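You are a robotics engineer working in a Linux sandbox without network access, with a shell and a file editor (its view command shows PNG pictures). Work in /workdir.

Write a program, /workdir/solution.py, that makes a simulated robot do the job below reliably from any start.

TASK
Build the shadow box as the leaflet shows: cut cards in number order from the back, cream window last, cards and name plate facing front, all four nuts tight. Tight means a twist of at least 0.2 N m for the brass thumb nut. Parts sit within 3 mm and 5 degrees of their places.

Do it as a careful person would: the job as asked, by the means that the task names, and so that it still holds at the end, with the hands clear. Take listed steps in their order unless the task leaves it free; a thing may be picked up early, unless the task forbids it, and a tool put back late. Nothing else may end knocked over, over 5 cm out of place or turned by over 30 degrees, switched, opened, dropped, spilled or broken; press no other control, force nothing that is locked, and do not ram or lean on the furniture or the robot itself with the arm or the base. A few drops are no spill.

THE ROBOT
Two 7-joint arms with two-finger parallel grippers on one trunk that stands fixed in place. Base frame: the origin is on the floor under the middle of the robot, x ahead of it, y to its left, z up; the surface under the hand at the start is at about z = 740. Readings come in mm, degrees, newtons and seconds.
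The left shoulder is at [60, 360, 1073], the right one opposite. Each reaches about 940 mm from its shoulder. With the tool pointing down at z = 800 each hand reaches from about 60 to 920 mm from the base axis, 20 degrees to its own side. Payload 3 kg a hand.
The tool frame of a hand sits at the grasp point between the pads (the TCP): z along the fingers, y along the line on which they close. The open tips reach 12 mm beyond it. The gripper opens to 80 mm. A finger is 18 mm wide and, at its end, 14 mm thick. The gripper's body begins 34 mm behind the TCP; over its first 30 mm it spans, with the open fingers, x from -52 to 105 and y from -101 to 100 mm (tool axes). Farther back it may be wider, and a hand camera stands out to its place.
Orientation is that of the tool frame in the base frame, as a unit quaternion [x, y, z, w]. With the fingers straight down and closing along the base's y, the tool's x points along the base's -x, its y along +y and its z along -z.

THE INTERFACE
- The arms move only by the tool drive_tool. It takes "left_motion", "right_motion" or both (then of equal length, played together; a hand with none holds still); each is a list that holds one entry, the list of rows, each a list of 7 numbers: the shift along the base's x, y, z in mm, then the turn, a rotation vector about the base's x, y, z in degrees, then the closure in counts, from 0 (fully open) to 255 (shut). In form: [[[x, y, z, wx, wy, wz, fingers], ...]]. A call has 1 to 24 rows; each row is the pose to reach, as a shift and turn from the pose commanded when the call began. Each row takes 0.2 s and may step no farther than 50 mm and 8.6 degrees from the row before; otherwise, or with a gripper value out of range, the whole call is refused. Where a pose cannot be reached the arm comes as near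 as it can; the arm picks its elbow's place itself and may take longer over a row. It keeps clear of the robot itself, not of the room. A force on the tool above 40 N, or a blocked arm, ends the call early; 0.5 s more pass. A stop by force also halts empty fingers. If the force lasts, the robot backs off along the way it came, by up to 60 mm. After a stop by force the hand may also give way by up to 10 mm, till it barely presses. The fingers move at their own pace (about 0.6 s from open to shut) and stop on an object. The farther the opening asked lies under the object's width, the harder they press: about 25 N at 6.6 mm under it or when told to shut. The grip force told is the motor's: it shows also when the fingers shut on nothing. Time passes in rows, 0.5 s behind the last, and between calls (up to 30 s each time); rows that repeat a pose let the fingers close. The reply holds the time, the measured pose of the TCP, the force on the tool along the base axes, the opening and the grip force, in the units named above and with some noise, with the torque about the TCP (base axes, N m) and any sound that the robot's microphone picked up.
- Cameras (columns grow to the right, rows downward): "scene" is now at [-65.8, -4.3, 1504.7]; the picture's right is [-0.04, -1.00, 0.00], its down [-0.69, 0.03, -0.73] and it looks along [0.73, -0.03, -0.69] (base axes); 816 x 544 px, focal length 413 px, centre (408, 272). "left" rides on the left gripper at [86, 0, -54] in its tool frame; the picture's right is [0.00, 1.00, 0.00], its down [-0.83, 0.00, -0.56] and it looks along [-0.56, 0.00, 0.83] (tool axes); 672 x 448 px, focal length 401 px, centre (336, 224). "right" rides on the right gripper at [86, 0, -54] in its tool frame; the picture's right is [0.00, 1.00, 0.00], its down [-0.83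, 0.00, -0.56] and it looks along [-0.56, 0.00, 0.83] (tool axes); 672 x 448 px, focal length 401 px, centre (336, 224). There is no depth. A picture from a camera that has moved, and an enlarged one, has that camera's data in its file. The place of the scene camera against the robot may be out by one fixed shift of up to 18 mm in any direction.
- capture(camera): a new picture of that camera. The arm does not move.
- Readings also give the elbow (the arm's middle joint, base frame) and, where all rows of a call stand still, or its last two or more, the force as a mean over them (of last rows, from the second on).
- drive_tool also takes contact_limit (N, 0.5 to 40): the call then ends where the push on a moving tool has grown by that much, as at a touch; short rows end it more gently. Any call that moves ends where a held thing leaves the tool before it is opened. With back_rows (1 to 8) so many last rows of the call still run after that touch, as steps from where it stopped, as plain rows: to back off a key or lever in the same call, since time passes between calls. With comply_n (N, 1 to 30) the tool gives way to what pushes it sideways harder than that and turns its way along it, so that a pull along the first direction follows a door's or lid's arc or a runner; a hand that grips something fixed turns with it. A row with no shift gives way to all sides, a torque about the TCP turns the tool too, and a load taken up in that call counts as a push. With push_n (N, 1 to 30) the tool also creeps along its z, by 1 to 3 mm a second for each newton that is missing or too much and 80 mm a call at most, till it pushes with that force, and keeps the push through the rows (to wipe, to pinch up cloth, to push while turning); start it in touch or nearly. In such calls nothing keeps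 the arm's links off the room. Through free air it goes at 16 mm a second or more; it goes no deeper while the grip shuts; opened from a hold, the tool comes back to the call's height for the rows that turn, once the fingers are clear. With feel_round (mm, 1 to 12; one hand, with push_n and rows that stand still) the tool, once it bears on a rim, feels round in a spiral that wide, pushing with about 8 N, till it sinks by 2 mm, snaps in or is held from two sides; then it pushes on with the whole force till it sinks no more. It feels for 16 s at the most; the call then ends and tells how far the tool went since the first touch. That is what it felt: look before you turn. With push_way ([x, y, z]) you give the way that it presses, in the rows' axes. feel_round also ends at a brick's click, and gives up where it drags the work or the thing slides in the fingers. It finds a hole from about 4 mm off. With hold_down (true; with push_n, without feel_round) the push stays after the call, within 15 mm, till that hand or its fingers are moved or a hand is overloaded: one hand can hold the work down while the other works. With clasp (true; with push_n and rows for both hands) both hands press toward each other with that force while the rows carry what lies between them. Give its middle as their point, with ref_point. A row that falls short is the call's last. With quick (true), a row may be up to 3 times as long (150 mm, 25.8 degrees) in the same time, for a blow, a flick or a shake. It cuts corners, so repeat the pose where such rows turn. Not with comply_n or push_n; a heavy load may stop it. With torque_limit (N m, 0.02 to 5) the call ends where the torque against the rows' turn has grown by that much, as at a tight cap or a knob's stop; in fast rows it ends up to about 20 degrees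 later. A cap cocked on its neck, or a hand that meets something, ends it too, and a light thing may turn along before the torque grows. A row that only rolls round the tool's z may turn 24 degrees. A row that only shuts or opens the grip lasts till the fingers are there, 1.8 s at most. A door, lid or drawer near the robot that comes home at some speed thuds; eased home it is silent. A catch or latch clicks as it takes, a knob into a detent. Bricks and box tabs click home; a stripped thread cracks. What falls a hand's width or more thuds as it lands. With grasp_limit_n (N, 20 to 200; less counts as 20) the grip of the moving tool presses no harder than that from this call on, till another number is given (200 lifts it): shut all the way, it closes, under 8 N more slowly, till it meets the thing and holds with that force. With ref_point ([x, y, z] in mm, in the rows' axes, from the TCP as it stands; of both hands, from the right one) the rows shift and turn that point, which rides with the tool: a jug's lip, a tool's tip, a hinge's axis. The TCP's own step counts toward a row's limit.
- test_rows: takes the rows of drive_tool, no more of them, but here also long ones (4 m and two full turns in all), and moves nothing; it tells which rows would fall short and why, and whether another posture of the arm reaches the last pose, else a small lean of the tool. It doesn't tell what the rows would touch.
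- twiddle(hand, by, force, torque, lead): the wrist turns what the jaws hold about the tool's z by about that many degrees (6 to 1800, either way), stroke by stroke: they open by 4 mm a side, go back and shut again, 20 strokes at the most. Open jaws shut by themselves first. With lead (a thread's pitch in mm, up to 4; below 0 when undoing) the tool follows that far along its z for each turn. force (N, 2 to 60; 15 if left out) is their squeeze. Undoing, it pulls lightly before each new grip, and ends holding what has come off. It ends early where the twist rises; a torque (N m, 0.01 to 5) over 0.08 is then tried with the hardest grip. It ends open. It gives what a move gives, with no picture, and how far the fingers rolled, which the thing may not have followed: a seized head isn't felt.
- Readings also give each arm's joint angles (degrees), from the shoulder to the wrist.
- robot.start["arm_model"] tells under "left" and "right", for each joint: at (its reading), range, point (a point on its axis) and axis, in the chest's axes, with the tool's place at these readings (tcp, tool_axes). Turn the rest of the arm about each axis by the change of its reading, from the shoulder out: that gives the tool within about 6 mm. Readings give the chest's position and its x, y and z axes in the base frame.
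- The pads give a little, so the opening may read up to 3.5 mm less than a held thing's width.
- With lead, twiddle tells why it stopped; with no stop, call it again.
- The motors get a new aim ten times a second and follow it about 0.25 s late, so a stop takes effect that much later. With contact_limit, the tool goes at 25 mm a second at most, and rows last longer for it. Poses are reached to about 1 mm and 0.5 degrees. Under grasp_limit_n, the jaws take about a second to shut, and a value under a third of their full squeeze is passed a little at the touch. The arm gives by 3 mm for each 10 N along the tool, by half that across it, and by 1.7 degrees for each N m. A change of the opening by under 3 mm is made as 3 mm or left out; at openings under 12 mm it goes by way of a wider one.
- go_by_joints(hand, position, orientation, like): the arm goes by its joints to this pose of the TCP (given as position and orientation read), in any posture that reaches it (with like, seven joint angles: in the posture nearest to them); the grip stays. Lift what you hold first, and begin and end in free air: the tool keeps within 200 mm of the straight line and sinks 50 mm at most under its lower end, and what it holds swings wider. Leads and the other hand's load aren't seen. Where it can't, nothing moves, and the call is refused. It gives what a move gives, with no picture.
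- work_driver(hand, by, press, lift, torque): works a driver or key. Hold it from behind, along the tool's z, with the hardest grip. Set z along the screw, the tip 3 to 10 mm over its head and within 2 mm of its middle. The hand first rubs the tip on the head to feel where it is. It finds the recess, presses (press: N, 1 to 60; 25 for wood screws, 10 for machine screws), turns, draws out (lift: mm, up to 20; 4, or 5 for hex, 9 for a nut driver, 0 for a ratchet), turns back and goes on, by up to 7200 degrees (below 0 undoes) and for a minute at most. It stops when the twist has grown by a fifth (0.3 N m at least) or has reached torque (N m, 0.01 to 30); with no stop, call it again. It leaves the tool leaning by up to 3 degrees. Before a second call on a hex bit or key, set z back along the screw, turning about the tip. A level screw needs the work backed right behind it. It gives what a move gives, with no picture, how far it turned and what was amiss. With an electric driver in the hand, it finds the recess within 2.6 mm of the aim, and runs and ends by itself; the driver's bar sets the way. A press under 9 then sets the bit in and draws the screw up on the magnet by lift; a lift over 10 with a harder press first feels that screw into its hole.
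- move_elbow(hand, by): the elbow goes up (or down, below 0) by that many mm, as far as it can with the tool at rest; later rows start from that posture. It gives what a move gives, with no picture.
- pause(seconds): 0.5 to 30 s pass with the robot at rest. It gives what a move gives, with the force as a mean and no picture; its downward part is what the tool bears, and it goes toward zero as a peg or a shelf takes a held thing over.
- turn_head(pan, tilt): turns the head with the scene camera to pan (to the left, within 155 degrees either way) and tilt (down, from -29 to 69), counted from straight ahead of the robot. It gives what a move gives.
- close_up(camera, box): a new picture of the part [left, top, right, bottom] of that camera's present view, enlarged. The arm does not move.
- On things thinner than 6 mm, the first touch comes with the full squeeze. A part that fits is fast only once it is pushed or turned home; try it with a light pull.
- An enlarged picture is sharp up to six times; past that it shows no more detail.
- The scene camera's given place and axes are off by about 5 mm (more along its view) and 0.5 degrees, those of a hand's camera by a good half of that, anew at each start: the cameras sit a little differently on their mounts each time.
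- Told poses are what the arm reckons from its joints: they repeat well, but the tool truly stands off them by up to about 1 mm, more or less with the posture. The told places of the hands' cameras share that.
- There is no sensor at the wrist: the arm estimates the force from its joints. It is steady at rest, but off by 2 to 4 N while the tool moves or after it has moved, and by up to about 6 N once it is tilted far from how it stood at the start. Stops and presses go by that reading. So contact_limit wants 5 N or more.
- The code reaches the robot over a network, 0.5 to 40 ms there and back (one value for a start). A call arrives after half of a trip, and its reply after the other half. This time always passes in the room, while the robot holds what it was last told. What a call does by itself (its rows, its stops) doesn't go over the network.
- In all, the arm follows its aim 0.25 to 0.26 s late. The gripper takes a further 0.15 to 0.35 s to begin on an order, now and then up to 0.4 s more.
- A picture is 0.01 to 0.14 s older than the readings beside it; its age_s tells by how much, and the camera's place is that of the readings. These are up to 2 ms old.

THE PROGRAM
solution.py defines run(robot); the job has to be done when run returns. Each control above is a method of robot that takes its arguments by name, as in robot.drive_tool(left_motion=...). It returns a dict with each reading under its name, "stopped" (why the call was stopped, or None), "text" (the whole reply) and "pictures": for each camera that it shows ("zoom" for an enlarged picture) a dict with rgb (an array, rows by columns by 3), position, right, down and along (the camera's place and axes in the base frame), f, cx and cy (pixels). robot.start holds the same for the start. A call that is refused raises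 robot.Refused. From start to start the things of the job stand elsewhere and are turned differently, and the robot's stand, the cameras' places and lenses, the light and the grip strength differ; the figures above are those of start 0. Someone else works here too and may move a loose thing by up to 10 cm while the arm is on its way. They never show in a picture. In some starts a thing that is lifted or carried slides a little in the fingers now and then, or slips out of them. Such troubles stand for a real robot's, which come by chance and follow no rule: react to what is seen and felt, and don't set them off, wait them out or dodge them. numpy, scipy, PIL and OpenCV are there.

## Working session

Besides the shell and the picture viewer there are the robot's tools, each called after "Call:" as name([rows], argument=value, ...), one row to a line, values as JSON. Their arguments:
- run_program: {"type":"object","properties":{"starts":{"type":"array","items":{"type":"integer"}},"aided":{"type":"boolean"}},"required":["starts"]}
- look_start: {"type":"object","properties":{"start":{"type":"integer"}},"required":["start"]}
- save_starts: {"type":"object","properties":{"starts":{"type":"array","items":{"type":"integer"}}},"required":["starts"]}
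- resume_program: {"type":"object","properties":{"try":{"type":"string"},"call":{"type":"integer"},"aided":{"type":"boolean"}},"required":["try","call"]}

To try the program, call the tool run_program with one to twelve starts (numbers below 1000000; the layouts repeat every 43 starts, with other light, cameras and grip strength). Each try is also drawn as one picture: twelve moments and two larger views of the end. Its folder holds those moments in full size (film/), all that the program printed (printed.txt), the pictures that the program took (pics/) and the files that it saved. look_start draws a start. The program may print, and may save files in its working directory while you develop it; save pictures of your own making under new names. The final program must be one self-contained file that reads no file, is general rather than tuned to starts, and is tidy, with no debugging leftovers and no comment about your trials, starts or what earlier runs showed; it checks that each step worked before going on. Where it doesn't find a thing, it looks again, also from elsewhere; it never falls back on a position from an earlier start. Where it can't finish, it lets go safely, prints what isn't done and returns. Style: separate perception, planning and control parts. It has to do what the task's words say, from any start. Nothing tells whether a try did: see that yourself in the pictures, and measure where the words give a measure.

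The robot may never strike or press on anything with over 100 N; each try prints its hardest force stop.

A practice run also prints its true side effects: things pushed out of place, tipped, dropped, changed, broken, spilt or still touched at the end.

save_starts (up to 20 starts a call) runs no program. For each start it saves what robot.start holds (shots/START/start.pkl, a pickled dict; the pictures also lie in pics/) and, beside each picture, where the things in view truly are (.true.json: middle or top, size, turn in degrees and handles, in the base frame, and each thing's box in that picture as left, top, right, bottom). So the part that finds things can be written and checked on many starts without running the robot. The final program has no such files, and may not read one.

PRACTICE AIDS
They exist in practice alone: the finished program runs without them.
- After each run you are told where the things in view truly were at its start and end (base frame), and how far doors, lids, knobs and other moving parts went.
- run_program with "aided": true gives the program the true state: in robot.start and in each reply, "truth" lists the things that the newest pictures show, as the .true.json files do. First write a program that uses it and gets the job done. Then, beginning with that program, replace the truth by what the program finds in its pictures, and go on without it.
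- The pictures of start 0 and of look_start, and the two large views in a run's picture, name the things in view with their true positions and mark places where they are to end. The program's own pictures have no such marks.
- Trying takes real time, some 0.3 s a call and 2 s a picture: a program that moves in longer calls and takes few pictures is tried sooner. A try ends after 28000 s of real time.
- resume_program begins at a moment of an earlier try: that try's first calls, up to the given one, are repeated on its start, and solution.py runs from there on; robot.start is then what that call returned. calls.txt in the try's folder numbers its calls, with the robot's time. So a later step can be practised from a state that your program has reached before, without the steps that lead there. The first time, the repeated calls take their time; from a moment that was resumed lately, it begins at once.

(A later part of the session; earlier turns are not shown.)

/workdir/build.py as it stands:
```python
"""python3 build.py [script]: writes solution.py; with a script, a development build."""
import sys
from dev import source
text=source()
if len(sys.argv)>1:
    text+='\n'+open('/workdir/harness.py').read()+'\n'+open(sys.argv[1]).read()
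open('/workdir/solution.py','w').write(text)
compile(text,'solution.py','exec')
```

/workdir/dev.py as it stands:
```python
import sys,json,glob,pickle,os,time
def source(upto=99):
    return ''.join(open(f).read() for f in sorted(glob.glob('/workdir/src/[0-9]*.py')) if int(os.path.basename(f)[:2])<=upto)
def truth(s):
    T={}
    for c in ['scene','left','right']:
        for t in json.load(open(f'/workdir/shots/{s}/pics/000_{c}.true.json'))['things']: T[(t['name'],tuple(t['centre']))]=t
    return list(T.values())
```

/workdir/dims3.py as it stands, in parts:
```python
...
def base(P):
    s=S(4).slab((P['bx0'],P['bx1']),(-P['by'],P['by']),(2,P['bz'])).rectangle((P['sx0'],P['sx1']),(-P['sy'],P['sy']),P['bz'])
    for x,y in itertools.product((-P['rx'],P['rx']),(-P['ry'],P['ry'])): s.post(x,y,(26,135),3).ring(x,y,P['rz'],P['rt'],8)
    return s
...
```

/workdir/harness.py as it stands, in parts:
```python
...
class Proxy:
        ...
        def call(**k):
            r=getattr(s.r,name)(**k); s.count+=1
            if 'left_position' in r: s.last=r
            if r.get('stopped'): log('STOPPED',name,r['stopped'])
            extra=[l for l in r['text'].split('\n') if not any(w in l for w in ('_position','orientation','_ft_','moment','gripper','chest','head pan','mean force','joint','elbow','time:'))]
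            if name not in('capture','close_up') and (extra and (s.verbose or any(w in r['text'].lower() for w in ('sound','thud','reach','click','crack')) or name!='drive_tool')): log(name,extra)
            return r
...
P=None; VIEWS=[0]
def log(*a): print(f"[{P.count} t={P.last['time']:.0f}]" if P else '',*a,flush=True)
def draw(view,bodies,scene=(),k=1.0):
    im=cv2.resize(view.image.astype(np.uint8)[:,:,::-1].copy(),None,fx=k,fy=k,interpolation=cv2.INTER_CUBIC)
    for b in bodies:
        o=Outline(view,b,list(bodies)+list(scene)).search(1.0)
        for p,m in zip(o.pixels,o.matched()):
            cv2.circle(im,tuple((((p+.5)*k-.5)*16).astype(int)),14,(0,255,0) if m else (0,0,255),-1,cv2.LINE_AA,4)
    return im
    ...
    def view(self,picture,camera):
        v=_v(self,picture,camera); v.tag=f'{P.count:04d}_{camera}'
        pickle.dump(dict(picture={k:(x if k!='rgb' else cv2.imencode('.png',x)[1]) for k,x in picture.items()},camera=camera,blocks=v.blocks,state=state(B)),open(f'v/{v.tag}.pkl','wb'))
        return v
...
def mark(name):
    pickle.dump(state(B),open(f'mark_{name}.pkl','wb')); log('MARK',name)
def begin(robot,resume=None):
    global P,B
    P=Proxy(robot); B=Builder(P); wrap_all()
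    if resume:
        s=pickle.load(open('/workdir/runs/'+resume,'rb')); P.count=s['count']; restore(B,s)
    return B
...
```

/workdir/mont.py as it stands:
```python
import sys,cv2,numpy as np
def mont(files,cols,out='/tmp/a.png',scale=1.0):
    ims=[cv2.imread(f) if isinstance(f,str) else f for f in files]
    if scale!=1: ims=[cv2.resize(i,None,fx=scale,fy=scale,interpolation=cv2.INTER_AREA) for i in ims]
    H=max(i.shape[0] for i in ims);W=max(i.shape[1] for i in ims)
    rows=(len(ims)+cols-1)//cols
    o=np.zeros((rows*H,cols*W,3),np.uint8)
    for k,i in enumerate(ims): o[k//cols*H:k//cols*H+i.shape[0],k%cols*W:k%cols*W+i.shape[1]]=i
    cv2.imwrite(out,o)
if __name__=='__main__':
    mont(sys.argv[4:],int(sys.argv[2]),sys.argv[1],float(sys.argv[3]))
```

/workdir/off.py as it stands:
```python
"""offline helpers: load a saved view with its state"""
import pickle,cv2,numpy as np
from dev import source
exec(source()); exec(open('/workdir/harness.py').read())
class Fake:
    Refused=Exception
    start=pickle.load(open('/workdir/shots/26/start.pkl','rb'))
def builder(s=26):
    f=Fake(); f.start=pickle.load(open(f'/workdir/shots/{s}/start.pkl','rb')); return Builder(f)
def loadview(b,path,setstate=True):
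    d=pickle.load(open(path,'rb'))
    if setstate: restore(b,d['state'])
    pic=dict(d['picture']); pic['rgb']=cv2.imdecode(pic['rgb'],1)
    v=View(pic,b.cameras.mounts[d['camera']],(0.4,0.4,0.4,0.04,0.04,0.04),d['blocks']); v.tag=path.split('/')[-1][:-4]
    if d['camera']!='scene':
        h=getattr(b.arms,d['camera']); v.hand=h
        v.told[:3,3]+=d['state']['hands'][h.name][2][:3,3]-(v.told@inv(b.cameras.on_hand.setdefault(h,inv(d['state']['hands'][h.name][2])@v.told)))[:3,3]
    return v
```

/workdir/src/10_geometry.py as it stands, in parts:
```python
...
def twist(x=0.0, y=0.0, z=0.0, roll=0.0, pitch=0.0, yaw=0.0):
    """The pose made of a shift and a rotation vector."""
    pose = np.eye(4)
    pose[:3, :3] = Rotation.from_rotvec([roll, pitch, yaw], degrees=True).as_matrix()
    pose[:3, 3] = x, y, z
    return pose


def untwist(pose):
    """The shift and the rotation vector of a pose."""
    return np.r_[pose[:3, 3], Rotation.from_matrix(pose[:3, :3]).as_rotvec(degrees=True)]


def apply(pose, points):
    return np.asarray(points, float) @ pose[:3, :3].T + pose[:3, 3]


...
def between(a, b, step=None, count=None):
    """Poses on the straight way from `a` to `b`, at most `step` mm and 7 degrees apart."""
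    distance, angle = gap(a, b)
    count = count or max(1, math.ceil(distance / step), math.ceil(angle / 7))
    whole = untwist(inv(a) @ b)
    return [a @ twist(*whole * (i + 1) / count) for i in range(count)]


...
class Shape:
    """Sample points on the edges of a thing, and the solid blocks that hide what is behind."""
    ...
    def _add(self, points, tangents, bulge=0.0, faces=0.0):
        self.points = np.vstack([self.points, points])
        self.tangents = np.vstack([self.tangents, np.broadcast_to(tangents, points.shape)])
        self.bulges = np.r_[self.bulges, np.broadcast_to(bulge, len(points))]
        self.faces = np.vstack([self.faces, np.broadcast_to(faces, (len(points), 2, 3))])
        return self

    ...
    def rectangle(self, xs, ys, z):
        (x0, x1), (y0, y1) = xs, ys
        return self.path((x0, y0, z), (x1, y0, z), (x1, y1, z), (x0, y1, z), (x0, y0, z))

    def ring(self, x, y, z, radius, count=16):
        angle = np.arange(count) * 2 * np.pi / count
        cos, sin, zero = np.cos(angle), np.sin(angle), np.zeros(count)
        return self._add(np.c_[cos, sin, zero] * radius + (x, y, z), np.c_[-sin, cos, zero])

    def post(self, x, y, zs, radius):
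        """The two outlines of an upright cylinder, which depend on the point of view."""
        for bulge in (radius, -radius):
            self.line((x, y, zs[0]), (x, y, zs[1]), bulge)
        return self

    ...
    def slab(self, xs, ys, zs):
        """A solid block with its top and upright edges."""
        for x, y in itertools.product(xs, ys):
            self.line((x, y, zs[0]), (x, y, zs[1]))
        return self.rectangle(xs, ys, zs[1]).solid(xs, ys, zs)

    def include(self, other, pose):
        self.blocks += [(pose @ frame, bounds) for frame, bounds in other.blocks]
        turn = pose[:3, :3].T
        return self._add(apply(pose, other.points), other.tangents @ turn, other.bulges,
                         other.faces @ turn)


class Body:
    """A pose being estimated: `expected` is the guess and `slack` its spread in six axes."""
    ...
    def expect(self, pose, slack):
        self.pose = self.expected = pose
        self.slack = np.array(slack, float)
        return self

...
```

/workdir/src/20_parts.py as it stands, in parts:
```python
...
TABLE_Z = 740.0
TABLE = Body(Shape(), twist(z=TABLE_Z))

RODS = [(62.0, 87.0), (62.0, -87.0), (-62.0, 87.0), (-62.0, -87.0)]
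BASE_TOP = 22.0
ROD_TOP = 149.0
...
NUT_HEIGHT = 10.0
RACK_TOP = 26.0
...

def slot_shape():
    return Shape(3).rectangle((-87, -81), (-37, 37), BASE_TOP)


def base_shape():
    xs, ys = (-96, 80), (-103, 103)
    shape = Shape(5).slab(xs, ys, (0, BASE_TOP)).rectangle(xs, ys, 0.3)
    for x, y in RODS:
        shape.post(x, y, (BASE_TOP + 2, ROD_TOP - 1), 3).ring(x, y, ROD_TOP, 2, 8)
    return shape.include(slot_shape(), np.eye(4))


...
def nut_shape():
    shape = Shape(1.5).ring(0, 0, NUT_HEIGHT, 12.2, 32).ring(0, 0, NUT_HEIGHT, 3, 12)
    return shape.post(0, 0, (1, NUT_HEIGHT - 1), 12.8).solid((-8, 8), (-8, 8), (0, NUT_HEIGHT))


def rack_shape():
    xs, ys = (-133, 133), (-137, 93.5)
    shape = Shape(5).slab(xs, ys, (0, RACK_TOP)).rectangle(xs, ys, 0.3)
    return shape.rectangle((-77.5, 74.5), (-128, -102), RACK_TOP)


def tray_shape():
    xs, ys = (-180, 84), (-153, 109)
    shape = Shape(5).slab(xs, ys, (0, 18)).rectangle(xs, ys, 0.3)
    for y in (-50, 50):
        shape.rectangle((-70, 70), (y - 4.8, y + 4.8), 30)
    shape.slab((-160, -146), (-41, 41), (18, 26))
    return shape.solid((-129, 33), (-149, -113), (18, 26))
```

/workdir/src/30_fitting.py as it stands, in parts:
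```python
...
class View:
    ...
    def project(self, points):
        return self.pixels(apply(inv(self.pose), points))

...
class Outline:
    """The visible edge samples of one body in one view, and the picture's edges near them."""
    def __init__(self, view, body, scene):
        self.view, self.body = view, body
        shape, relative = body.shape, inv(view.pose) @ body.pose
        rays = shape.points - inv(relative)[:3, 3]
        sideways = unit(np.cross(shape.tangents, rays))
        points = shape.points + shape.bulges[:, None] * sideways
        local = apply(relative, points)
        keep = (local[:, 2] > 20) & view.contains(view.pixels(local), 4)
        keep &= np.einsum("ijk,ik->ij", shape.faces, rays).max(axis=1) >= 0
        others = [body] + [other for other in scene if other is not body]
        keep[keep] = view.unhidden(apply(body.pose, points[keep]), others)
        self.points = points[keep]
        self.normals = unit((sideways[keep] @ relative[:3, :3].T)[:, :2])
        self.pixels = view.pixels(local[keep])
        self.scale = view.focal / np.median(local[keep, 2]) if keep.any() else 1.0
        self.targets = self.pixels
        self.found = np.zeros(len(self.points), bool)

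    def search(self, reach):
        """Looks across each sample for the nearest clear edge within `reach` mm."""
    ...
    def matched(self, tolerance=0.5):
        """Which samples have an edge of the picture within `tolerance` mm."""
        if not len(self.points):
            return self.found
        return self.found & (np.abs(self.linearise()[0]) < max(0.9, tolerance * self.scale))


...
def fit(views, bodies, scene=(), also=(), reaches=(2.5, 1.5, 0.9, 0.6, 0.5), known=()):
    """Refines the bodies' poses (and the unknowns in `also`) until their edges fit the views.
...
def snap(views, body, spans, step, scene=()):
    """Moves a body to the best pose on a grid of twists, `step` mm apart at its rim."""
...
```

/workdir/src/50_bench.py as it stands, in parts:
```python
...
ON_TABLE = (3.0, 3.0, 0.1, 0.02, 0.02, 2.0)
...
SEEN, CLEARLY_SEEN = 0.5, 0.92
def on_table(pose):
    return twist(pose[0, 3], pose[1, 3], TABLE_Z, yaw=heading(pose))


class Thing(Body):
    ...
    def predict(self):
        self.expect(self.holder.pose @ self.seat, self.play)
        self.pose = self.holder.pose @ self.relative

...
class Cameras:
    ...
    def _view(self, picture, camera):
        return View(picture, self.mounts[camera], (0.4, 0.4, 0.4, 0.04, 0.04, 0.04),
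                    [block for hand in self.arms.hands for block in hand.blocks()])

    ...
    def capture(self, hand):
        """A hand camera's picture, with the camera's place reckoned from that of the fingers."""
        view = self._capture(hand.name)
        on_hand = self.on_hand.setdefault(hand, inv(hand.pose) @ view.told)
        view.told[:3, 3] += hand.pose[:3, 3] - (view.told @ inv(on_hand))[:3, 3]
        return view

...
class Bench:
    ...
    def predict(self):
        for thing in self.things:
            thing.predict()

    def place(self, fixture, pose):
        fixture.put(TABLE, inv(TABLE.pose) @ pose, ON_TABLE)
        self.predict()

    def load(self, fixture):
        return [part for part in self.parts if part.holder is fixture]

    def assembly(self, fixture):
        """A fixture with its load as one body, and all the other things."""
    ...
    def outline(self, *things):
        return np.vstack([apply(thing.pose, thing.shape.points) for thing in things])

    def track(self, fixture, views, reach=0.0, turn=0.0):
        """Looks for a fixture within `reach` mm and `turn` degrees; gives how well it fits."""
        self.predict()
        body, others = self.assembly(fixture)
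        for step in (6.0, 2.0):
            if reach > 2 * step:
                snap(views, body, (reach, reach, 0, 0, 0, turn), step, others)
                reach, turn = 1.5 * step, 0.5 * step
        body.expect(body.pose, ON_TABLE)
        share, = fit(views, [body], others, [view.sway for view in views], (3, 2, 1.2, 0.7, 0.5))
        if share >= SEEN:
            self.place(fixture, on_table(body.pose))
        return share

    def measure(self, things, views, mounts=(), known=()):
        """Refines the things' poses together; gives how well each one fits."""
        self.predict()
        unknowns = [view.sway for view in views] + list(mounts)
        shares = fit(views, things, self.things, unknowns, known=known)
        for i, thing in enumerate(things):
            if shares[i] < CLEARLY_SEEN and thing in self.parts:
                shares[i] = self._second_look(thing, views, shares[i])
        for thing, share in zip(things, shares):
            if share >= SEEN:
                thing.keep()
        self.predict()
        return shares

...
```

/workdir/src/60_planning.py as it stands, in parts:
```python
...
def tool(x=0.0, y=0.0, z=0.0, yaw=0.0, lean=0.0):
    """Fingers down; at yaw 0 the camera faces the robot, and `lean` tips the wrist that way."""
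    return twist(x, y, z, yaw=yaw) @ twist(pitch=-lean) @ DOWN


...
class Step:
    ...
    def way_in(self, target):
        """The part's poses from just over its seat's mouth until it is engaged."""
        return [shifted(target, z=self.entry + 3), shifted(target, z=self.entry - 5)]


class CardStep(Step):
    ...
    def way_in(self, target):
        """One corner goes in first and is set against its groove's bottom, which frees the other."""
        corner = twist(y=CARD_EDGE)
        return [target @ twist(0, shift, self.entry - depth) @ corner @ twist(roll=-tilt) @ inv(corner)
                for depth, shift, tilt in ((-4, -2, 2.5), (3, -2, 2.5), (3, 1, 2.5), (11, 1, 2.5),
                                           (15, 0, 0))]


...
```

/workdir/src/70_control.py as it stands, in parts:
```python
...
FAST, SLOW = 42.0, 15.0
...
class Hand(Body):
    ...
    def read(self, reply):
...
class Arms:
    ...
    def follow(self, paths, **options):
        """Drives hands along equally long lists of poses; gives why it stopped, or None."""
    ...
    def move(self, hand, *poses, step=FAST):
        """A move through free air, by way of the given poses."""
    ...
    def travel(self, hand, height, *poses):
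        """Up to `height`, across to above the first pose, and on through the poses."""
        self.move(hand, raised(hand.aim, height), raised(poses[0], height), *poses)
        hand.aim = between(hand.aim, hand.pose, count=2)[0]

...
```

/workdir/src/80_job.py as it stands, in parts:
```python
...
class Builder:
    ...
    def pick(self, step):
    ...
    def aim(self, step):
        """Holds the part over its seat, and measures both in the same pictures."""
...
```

View /tmp/a.png

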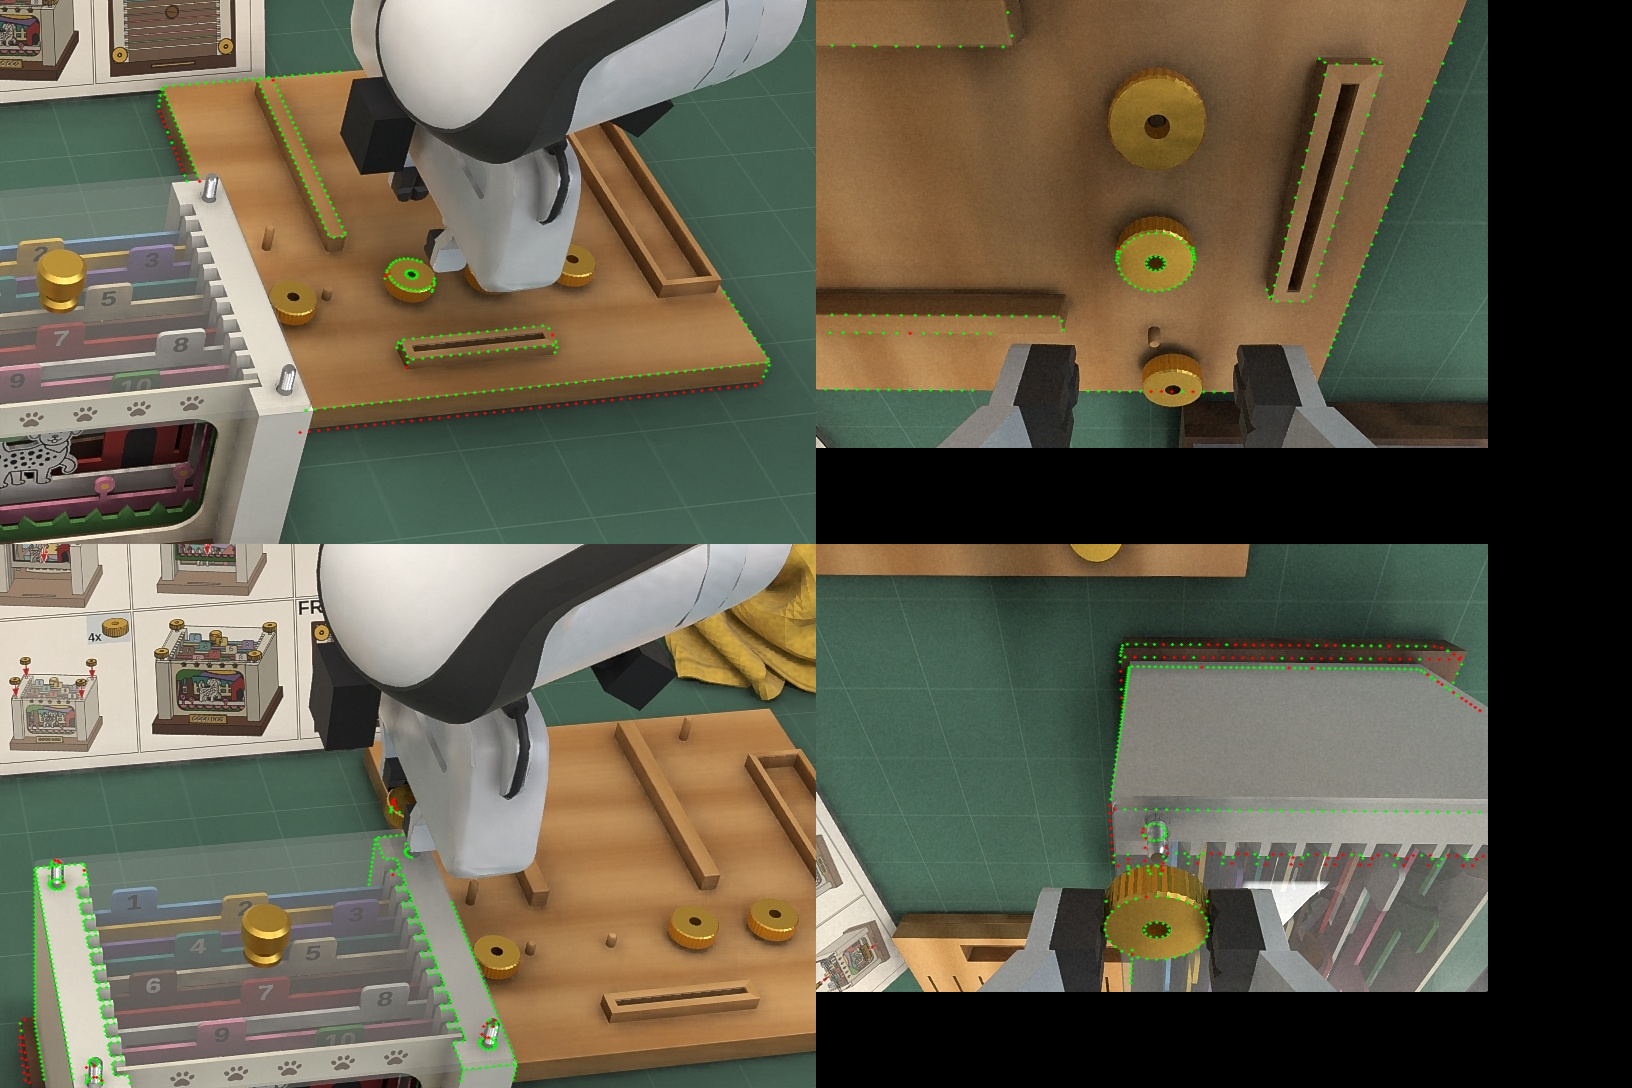

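```bash
cd /workdir; python3 mont.py /tmp/a.png 2 1 runs/019_start26/pics/457_right.png runs/019_start26/pics/461_right.png runs/019_start26/pics/463_zoom.png
```

```text
(no output)
```

View /tmp/a.png

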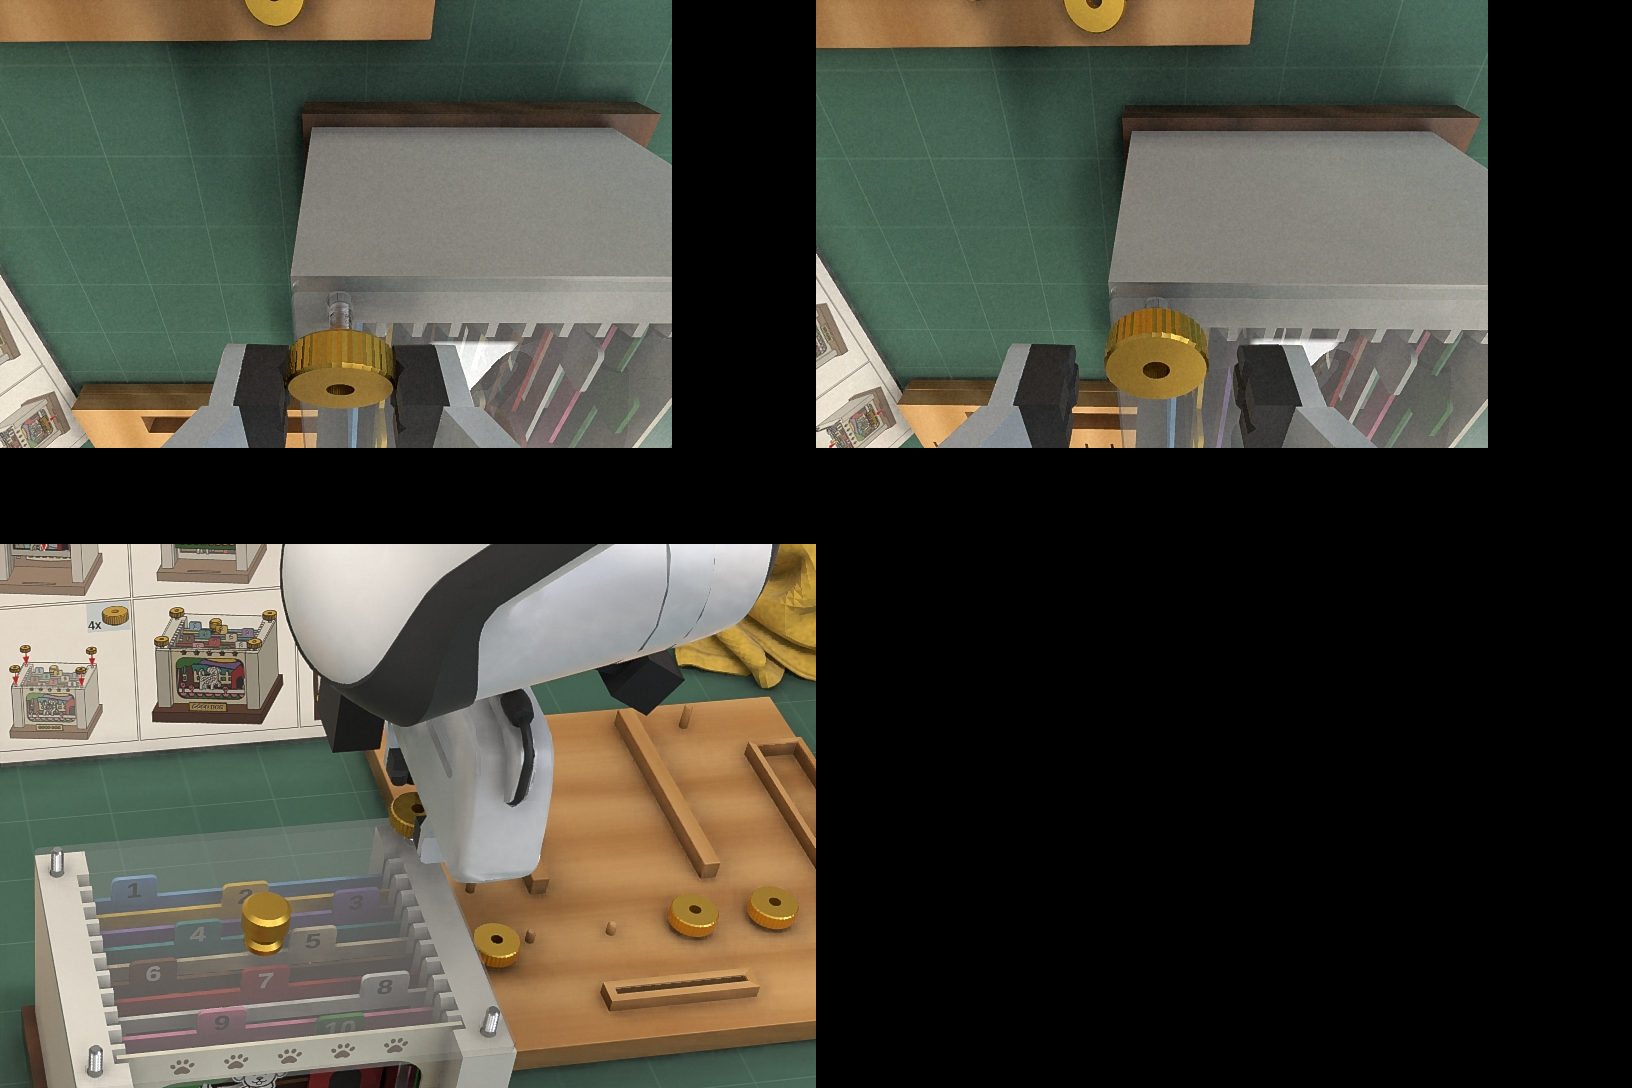

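```bash
cd /workdir; cat > t_bot.py <<'EOF'
from off import *
import glob
b=builder(26)
dims={'base':((-96,80),(-103,103)),'tray':((-180,84),(-153,109)),'rack':((-133,133),(-137,93.5))}
res={}
for f in sorted(glob.glob('runs/015_start26/v/*.pkl'))[:40]:
    v=loadview(b,f); b.bench.predict()
    for fx in b.bench.fixtures:
        for z in (0.3,1,1.5,2,2.5,3):
            body=Body(Shape(5).rectangle(*dims[fx.name],z),fx.pose)
            o=Outline(v,body,[t for t in b.bench.things]).search(1.0)
            m=o.matched(0.4); r=res.setdefault((fx.name,'scene' in f,z),[0,0]); r[0]+=m.sum(); r[1]+=len(m)
for k,r in res.items(): print(k,round(r[0]/max(r[1],1),2),r[1])
EOF
python3 t_bot.py | sort
```

```text
('base', False, 0.3) 0.37 290
('base', False, 1) 0.28 289
('base', False, 1.5) 0.35 288
('base', False, 2) 0.8 288
('base', False, 2.5) 0.97 288
('base', False, 3) 0.86 288
('base', True, 0.3) 0.58 570
('base', True, 1) 0.62 570
('base', True, 1.5) 0.86 571
('base', True, 2) 0.97 571
('base', True, 2.5) 0.96 574
('base', True, 3) 0.75 574
('rack', False, 0.3) 0.9 10
('rack', False, 1) 0.8 10
('rack', False, 1.5) 0.6 10
('rack', False, 2) 0.82 11
('rack', False, 2.5) 0.45 11
('rack', False, 3) 0.0 11
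('rack', True, 0.3) 0.18 188
('rack', True, 1) 0.63 189
('rack', True, 1.5) 0.93 190
('rack', True, 2) 0.85 190
('rack', True, 2.5) 0.3 191
('rack', True, 3) 0.0 191
('tray', False, 0.3) 0.4 272
('tray', False, 1) 0.61 270
('tray', False, 1.5) 0.67 270
('tray', False, 2) 0.81 270
('tray', False, 2.5) 0.89 268
('tray', False, 3) 0.81 269
('tray', True, 0.3) 0.64 274
('tray', True, 1) 0.48 276
('tray', True, 1.5) 0.28 276
('tray', True, 2) 0.91 276
('tray', True, 2.5) 0.99 277
('tray', True, 3) 0.93 278
```

```bash
cd /workdir; python3 - <<'EOF'
import re
p='src/20_parts.py'; s=open(p).read()
s=s.replace('''TABLE = Body(Shape(), twist(z=TABLE_Z))
''','''TABLE = Body(Shape(), twist(z=TABLE_Z))
MAT_TOP = 2.1
''')
s=s.replace('''def slot_shape():
    return Shape(3).rectangle((-87, -81), (-37, 37), BASE_TOP)


def base_shape():
    xs, ys = (-96, 80), (-103, 103)
    shape = Shape(5).slab(xs, ys, (0, BASE_TOP)).rectangle(xs, ys, 0.3)
    for x, y in RODS:
        shape.post(x, y, (BASE_TOP + 2, ROD_TOP - 1), 3).ring(x, y, ROD_TOP, 2, 8)
    return shape.include(slot_shape(), np.eye(4))
''','''def board_shape(xs, ys, top):
    return Shape(5).slab(xs, ys, (MAT_TOP, top)).rectangle(xs, ys, MAT_TOP)


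def base_shape():
    shape = board_shape((-96, 80), (-103, 103), BASE_TOP)
    for x, y in RODS:
        shape.post(x, y, (BASE_TOP + 2, ROD_TOP - 1), 3).ring(x, y, ROD_TOP, 2, 8)
    return shape.include(Shape(3).rectangle((-87, -81), (-37, 37), BASE_TOP), np.eye(4))
''')
s=s.replace('''    xs, ys = (-133, 133), (-137, 93.5)
    shape = Shape(5).slab(xs, ys, (0, RACK_TOP)).rectangle(xs, ys, 0.3)
''','''    shape = board_shape((-133, 133), (-137, 93.5), RACK_TOP)
''')
s=s.replace('''    xs, ys = (-180, 84), (-153, 109)
    shape = Shape(5).slab(xs, ys, (0, 18)).rectangle(xs, ys, 0.3)
''','''    shape = board_shape((-180, 84), (-153, 109), 18)
''')
open(p,'w').write(s)
p='src/50_bench.py'; s=open(p).read()
old=s[s.index('    def track('):s.index('    def measure(')]
new='''    def track(self, fixture, views, reach=9.0, turn=3.0):
        """Looks for a fixture within `reach` mm and `turn` degrees; gives how well it fits."""
        self.predict()
        body, others = self.assembly(fixture)
        sways, reaches = [view.sway for view in views], (2, 1.2, 0.7, 0.5)
        for step in (6.0, 1.5):
            if reach > 2 * step:
                snap(views, body, (reach, reach, 0, 0, 0, turn), step, others)
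                reach, turn = 1.5 * step, 0.5 * step
        share, = fit(views, [body.expect(body.pose, ON_TABLE)], others, sways, reaches)
        if share >= SEEN:
            self.place(fixture, on_table(body.pose))
        return share

'''
s=s.replace(old,new); open(p,'w').write(s)
EOF
cat > t_tr.py <<'EOF'
from off import *
b=builder(26)
vs=[loadview(b,'runs/019_start26/v/'+n+'.pkl') for n in ('0399_scene','0400_right')]
t=time.time(); print(b.bench.track(b.bench.base,vs),untwist(b.bench.base.pose),time.time()-t)
n=b.bench.nuts[1]
print(b.bench.measure([n,b.bench.base]+b.bench.sides,vs),untwist(b.bench.base.pose),untwist(n.relative),[untwist(inv(s.seat)@s.relative) for s in b.bench.sides])
for i,v in enumerate(vs): cv2.imwrite(f'/tmp/o{i}.png',draw(v,[n,b.bench.base]+b.bench.sides,b.bench.things))
z=cv2.imread('/tmp/o1.png')[280:448,230:450]; cv2.imwrite('/tmp/o2.png',cv2.resize(z,None,fx=3.5,fy=3.5,interpolation=cv2.INTER_CUBIC))
EOF
python3 t_tr.py;  python3 mont.py /tmp/a.png 2 1 /tmp/o0.png /tmp/o1.png /tmp/o2.png
```

```text
0.818785999113868 [ 513.54 -193.81  740.      0.      0.     -0.23] 0.5011804103851318
[np.float64(0.9803921568627451), np.float64(0.9244186046511628), np.float64(0.972972972972973), np.float64(0.9653465346534653)] [ 513.13 -193.6   740.      0.      0.     -0.23] [   0.84   -0.04   14.15  127.24 -127.24    0.05] [array([ 0.35,  0.05, -0.12,  0.02, -0.03, -0.1 ]), array([-0.33, -0.05, -0.12, -0.02,  0.01, -0.07])]
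```

View /tmp/a.png

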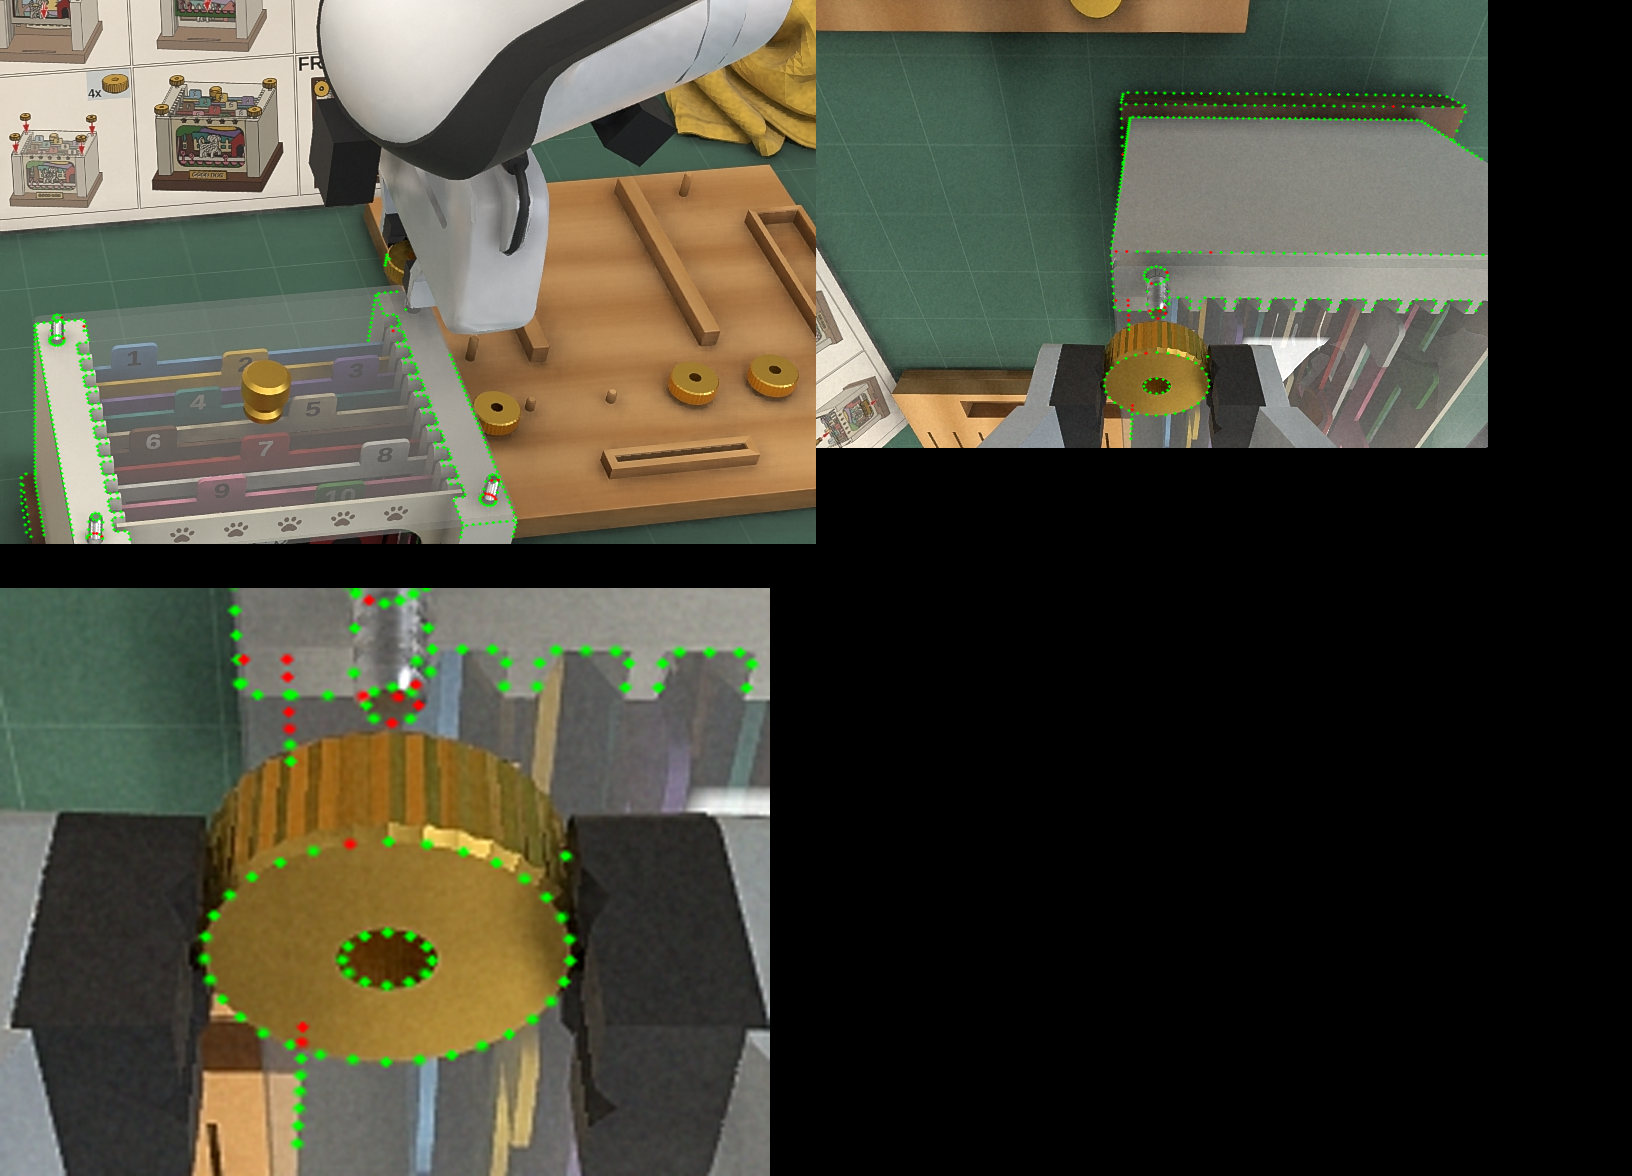

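```bash
cd /workdir; python3 - <<'EOF'
p='src/30_fitting.py'; s=open(p).read()
s=s.replace('''keep &= np.einsum("ijk,ik->ij", shape.faces, rays).max(axis=1) >= 0''','''keep &= np.einsum("ijk,ik->ij", shape.faces, rays).prod(axis=1) <= 0''')
open(p,'w').write(s)
p='src/10_geometry.py'; s=open(p).read()
old=s[s.index('    def ring('):s.index('    def post(')]
new='''    def ring(self, x, y, z, radius, count=16, underside=False):
        """A level circle; the rim of an underside shows only as an outline."""
        angle = np.arange(count) * 2 * np.pi / count
        cos, sin, zero = np.cos(angle), np.sin(angle), np.zeros(count)
        outward, down = np.c_[cos, sin, zero], np.c_[zero, zero, zero - 1]
        return self._add(outward * radius + (x, y, z), np.c_[-sin, cos, zero],
                         faces=np.stack([outward, down], axis=1) * underside)

'''
s=s.replace(old,new); open(p,'w').write(s)
p='src/20_parts.py'; s=open(p).read()
s=s.replace('''    return shape.post(0, 0, (1, NUT_HEIGHT - 1), 12.8)''','''    shape.ring(0, 0, 0.8, 12.9, 32, underside=True)
    return shape.post(0, 0, (1, NUT_HEIGHT - 1), 12.9)''')
open(p,'w').write(s)
EOF
cat > t_tr.py <<'EOF'
from off import *
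b=builder(26)
vs=[loadview(b,'runs/019_start26/v/'+n+'.pkl') for n in ('0399_scene','0400_right')]
t=time.time(); print(b.bench.track(b.bench.base,vs),untwist(b.bench.base.pose),time.time()-t)
n=b.bench.nuts[1]
print(b.bench.measure([n,b.bench.base]+b.bench.sides,vs),untwist(b.bench.base.pose),untwist(n.relative),[untwist(inv(s.seat)@s.relative) for s in b.bench.sides])
z=draw(vs[1],[n],b.bench.things,4)[280*4:448*4,230*4:450*4]; cv2.imwrite('/tmp/o2.png',z)
vs=[loadview(b,'runs/019_start26/v/'+n+'.pkl') for n in ('0389_scene','0390_right')]
print(b.bench.measure([n,b.bench.nuts[2],b.bench.tray],vs),untwist(n.relative),untwist(b.bench.nuts[2].relative))
z=draw(vs[1],[n,b.bench.nuts[2]],b.bench.things,3)[50*3:320*3,230*3:450*3]; cv2.imwrite('/tmp/o1.png',z)
EOF
python3 t_tr.py;  python3 mont.py /tmp/a.png 2 1 /tmp/o1.png /tmp/o2.png
```

```text
0.818785999113868 [ 513.54 -193.81  740.      0.      0.     -0.23] 0.4644649028778076
[np.float64(0.855072463768116), np.float64(0.9302325581395349), np.float64(0.972972972972973), np.float64(0.9628712871287128)] [ 513.13 -193.6   740.      0.      0.     -0.23] [   0.93   -0.05   14.09  127.25 -127.25    0.05] [array([ 0.35,  0.05, -0.12,  0.02, -0.03, -0.1 ]), array([-0.33, -0.05, -0.13, -0.02,  0.01, -0.07])]
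[np.float64(0.917910447761194), np.float64(0.9701492537313433), np.float64(0.9762470308788599)] [-103.94   19.92   20.41    0.04    0.08    0.07] [-103.82  -25.91   20.39    0.13    0.19    0.07]
```

View /tmp/a.png

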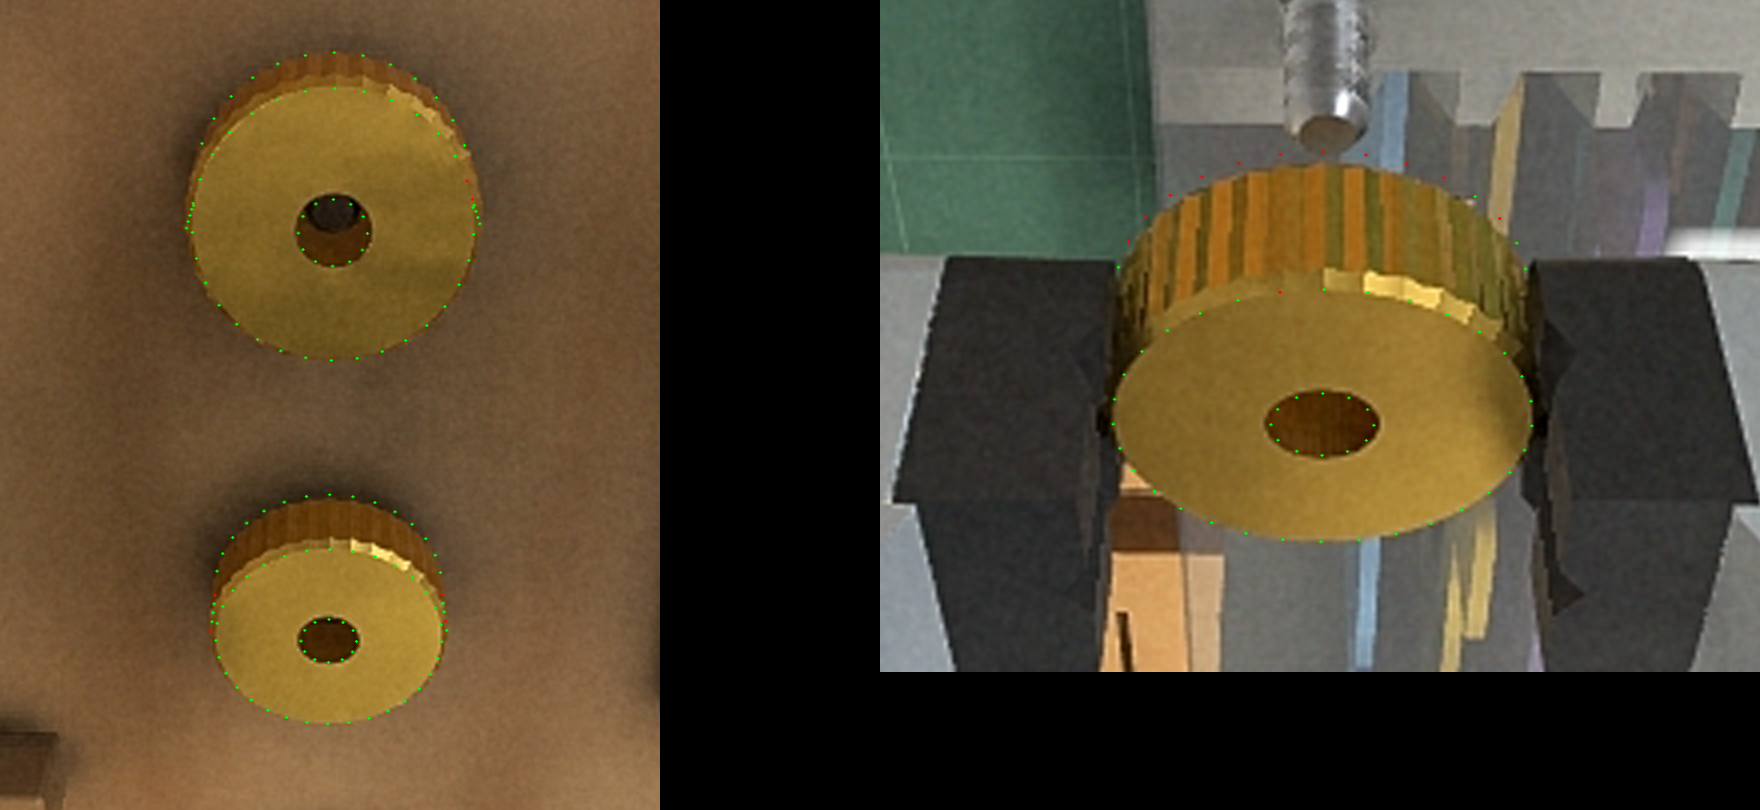

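```bash
cd /workdir; python3 - <<'EOF'
import json,glob
seen=set()
for f in sorted(glob.glob('shots/*/pics/*.true.json'))+glob.glob('runs/*/pics/*.true.json'):
    d=json.load(open(f))
    L=d if isinstance(d,list) else d.get('things',d)
    for t in L:
        if 'nut' in t.get('name',''):
            k=(f.split('/')[1],tuple(t['centre']))
            if k not in seen: seen.add(k); print(f.split('/')[1],{k:v for k,v in t.items() if k!='box'})
EOF
```

```text
(no output)
```

```bash
cd /workdir; grep -il nut shots/*/pics/*.json start0/pics/* runs/*/printed.txt | head; grep -h -i "truth.*nut" runs/*/printed.txt | head -20; ls shots/26 shots/26/pics; python3 -c "
import json
d=json.load(open('shots/26/pics/'+[f for f in __import__('os').listdir('shots/26/pics') if 'scene.true' in f][0]))
print(type(d)); print([t['name'] for t in (d if isinstance(d,list) else d['things'])])"
```

```text
start0/pics/000_right.png
runs/010_start26/printed.txt
runs/019_start26/printed.txt
shots/26:
pics
start.pkl

shots/26/pics:
000_left.json
000_left.png
000_left.true.json
000_right.json
000_right.png
000_right.true.json
000_scene.json
000_scene.png
000_scene.true.json
<class 'dict'>
['shadow box base', 'grooved side', 'grooved side', 'blue cut card', 'yellow cut card', 'purple cut card', 'teal cut card', 'beige cut card', 'brown cut card', 'red cut card', 'white cut card', 'pink cut card', 'green cut card', 'cream window card', 'clear top plate', 'brass name plate']
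```

```bash
cd /workdir; grep -i nut runs/010_start26/printed.txt | cut -c1-200 | head -5; cat > d6.py <<'EOF'
def run(robot):
    b=begin(robot,'018_start26/mark_s14.pkl'); a=b.arms; h=a.right
    step=b.steps[16]; part=step.part
    b.pick(step); log('opening',h.opening); b.aim(step); mark('aimed')
    target=b.target(step)
    a.travel(a.left,1000,tool(545,-60,902,-90,40))
    def side():
        v=b.cameras.capture(a.left); c=v.project(apply(target,[(0,0,8)]))[0]
        r=P.close_up(camera='left',box=[int(c[0]-56),int(c[1]-37),int(c[0]+56),int(c[1]+38)])
        b.cameras._view(r['pictures']['zoom'],'left')
    side()
    P.verbose=True
    path=step.way_in(target)
    a.move(h,path[0]@inv(part.relative),step=SLOW); part.predict(); log('over',untwist(part.pose),untwist(path[0]),untwist(part.relative))
    s=a.follow({h:between(h.aim,path[1]@inv(part.relative),2.0)},contact_limit=5); part.predict(); log('left',s,untwist(part.pose),h.force)
    mark('touch'); side()
    r=a.call('twiddle',hand='right',by=720,lead=1.0,torque=0.25); part.predict(); log(untwist(h.pose),h.force)
    side(); b.cameras.capture(h); mark('t720')
    r=a.call('twiddle',hand='right',by=720,lead=1.0,torque=0.25); part.predict(); log(untwist(h.pose),h.force)
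    side(); b.cameras.capture(h); mark('t1440')
EOF
python3 build.py d6.py
```

```text
       nut 1 0.38 [-0.  0.  0.  0.  0.  0.]
       nut 2 0.89 [-0.08 -0.03 -0.01 -0.    0.09 -0.  ]
       nut 3 0.93 [-0.05 -0.01  0.01 -0.03  0.1  -0.  ]
       nut 4 0.91 [-0.06 -0.03  0.08  0.01  0.11 -0.  ]
```

Call:
resume_program(try="018_start26", call=387, aided=true)

```text
start 26: the program ran to its end; ended at 639 s after 28 calls; force stops 0; side effects: none; picture: runs/020_start26/film.png
truly, at the start (base frame, mm): shadow box base middle [664.0, -204.0, 814.0], turned -171.0 degrees; grooved side middle [665.0, -28.0, 808.0], turned 90.0 degrees; grooved side middle [665.0, -569.0, 814.0], turned -90.0 degrees; blue cut card middle [737.0, 87.0, 807.0], turned -90.0 degrees; yellow cut card middle [572.0, 87.0, 807.0], turned -90.0 degrees; purple cut card middle [667.0, 87.0, 807.0], turned -90.0 degrees; teal cut card middle [785.0, 87.0, 807.0], turned -90.0 degrees; beige cut card middle [620.0, 87.0, 807.0], turned -90.0 degrees; brown cut card middle [714.0, 87.0, 807.0], turned -90.0 degrees; red cut card middle [549.0, 87.0, 807.0], turned -90.0 degrees; white cut card middle [643.0, 87.0, 807.0], turned -90.0 degrees; pink cut card middle [761.0, 87.0, 807.0], turned -90.0 degrees; green cut card middle [596.0, 87.0, 808.0], turned -90.0 degrees; cream window card middle [690.0, 87.0, 808.0], turned -90.0 degrees; clear top plate middle [713.0, -438.0, 784.0], turned -90.0 degrees; brass name plate middle [560.0, -438.0, 769.0], turned -90.0 degrees
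truly, at the end (base frame, mm): shadow box base middle [505.0, -193.0, 814.0], turned -90.0 degrees; grooved side middle [514.0, -109.0, 818.0], turned 90.0 degrees; grooved side middle [514.0, -277.0, 818.0], turned -90.0 degrees; blue cut card middle [568.0, -194.0, 817.0], turned -90.0 degrees; yellow cut card middle [558.0, -194.0, 817.0], turned -90.0 degrees; purple cut card middle [547.0, -194.0, 817.0], turned -90.0 degrees; teal cut card middle [536.0, -193.0, 817.0], turned -90.0 degrees; beige cut card middle [524.0, -193.0, 817.0], turned -90.0 degrees; brown cut card middle [514.0, -194.0, 817.0], turned -90.0 degrees; red cut card middle [503.0, -192.0, 817.0], turned -90.0 degrees; white cut card middle [492.0, -193.0, 817.0], turned -90.0 degrees; pink cut card middle [480.0, -193.0, 817.0], turned -90.0 degrees; green cut card middle [470.0, -193.0, 817.0], turned -90.0 degrees; cream window card middle [459.0, -194.0, 817.0], turned -90.0 degrees; clear top plate middle [514.0, -192.0, 888.0], turned -90.0 degrees; brass name plate middle [430.0, -193.0, 766.0], turned -90.0 degrees
[390 t=528] measure ['0389_scene', '0390_right'] sway [-0.21 -0.09 -0.73] [-0.41 -0.08 -0.33]
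       nut 2 0.84 [ 0.21 -0.16  0.23  0.03  0.03  0.  ]
       tray 0.97 [ 0.4  -0.2   0.    0.    0.   -0.06]
[397 t=537] opening 25.0
[400 t=539] track base () ['0399_scene', '0400_right'] 0.79 [ 513.58 -193.34   -0.18] moved [ 0.38 -3.55 -0.08] 0.4s
[400 t=539] measure ['0399_scene', '0400_right'] sway [ 0.01  0.06 -0.01] [-0.09 -0.13  0.23]
       nut 2 0.83 [ 0.16 -0.6  -0.37 -0.19 -0.03 -0.  ]
       base 0.94 [-0.42 -0.05  0.    0.    0.   -0.04]
       left side 0.96 [-0.35 -0.   -0.02  0.04  0.02 -0.08]
       right side 0.97 [ 0.13  0.09 -0.17 -0.02 -0.    0.1 ]
[400 t=539] MARK aimed
[404 t=545] over [ 574.86 -280.3   892.13   -0.19   -0.03   -0.32] [ 574.82 -280.62  892.      0.      0.     -0.22] [   0.6    -0.16   13.87  127.2  -127.2    -0.24]
[405 t=546] STOPPED drive_tool stopped in row 4 (right hand): the force on the tool changed by as much as was asked; the commanded pose now lies on the row's line, as far along as the tool got
[405 t=546] drive_tool ["stopped in row 4 (right hand): the force on the tool changed by as much as was asked; the commanded pose now lies on the row's line, as far along as the tool got"]
[405 t=546] left stopped in row 4 (right hand): the force on the tool changed by as much as was asked; the commanded pose now lies on the row's line, as far along as the tool got [ 574.86 -280.6   886.73   -0.19   -0.03   -0.32] [ 0.9 -1.1 -2.1]
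[405 t=546] MARK touch
[408 t=597] twiddle ['fingers rolled: 720.0', 'strokes: 6']
[408 t=597] [ 574.9  -279.9   899.2  -126.84  127.56    0.9 ] [ 2.3  1.2 -0.4]
[411 t=597] MARK t720
[412 t=639] twiddle ['fingers rolled: 720.0', 'strokes: 5']
[412 t=639] [ 575.2  -280.2   897.4  -127.94 -125.79   -1.08] [0.5 0.5 0.1]
[415 t=639] MARK t1440
```

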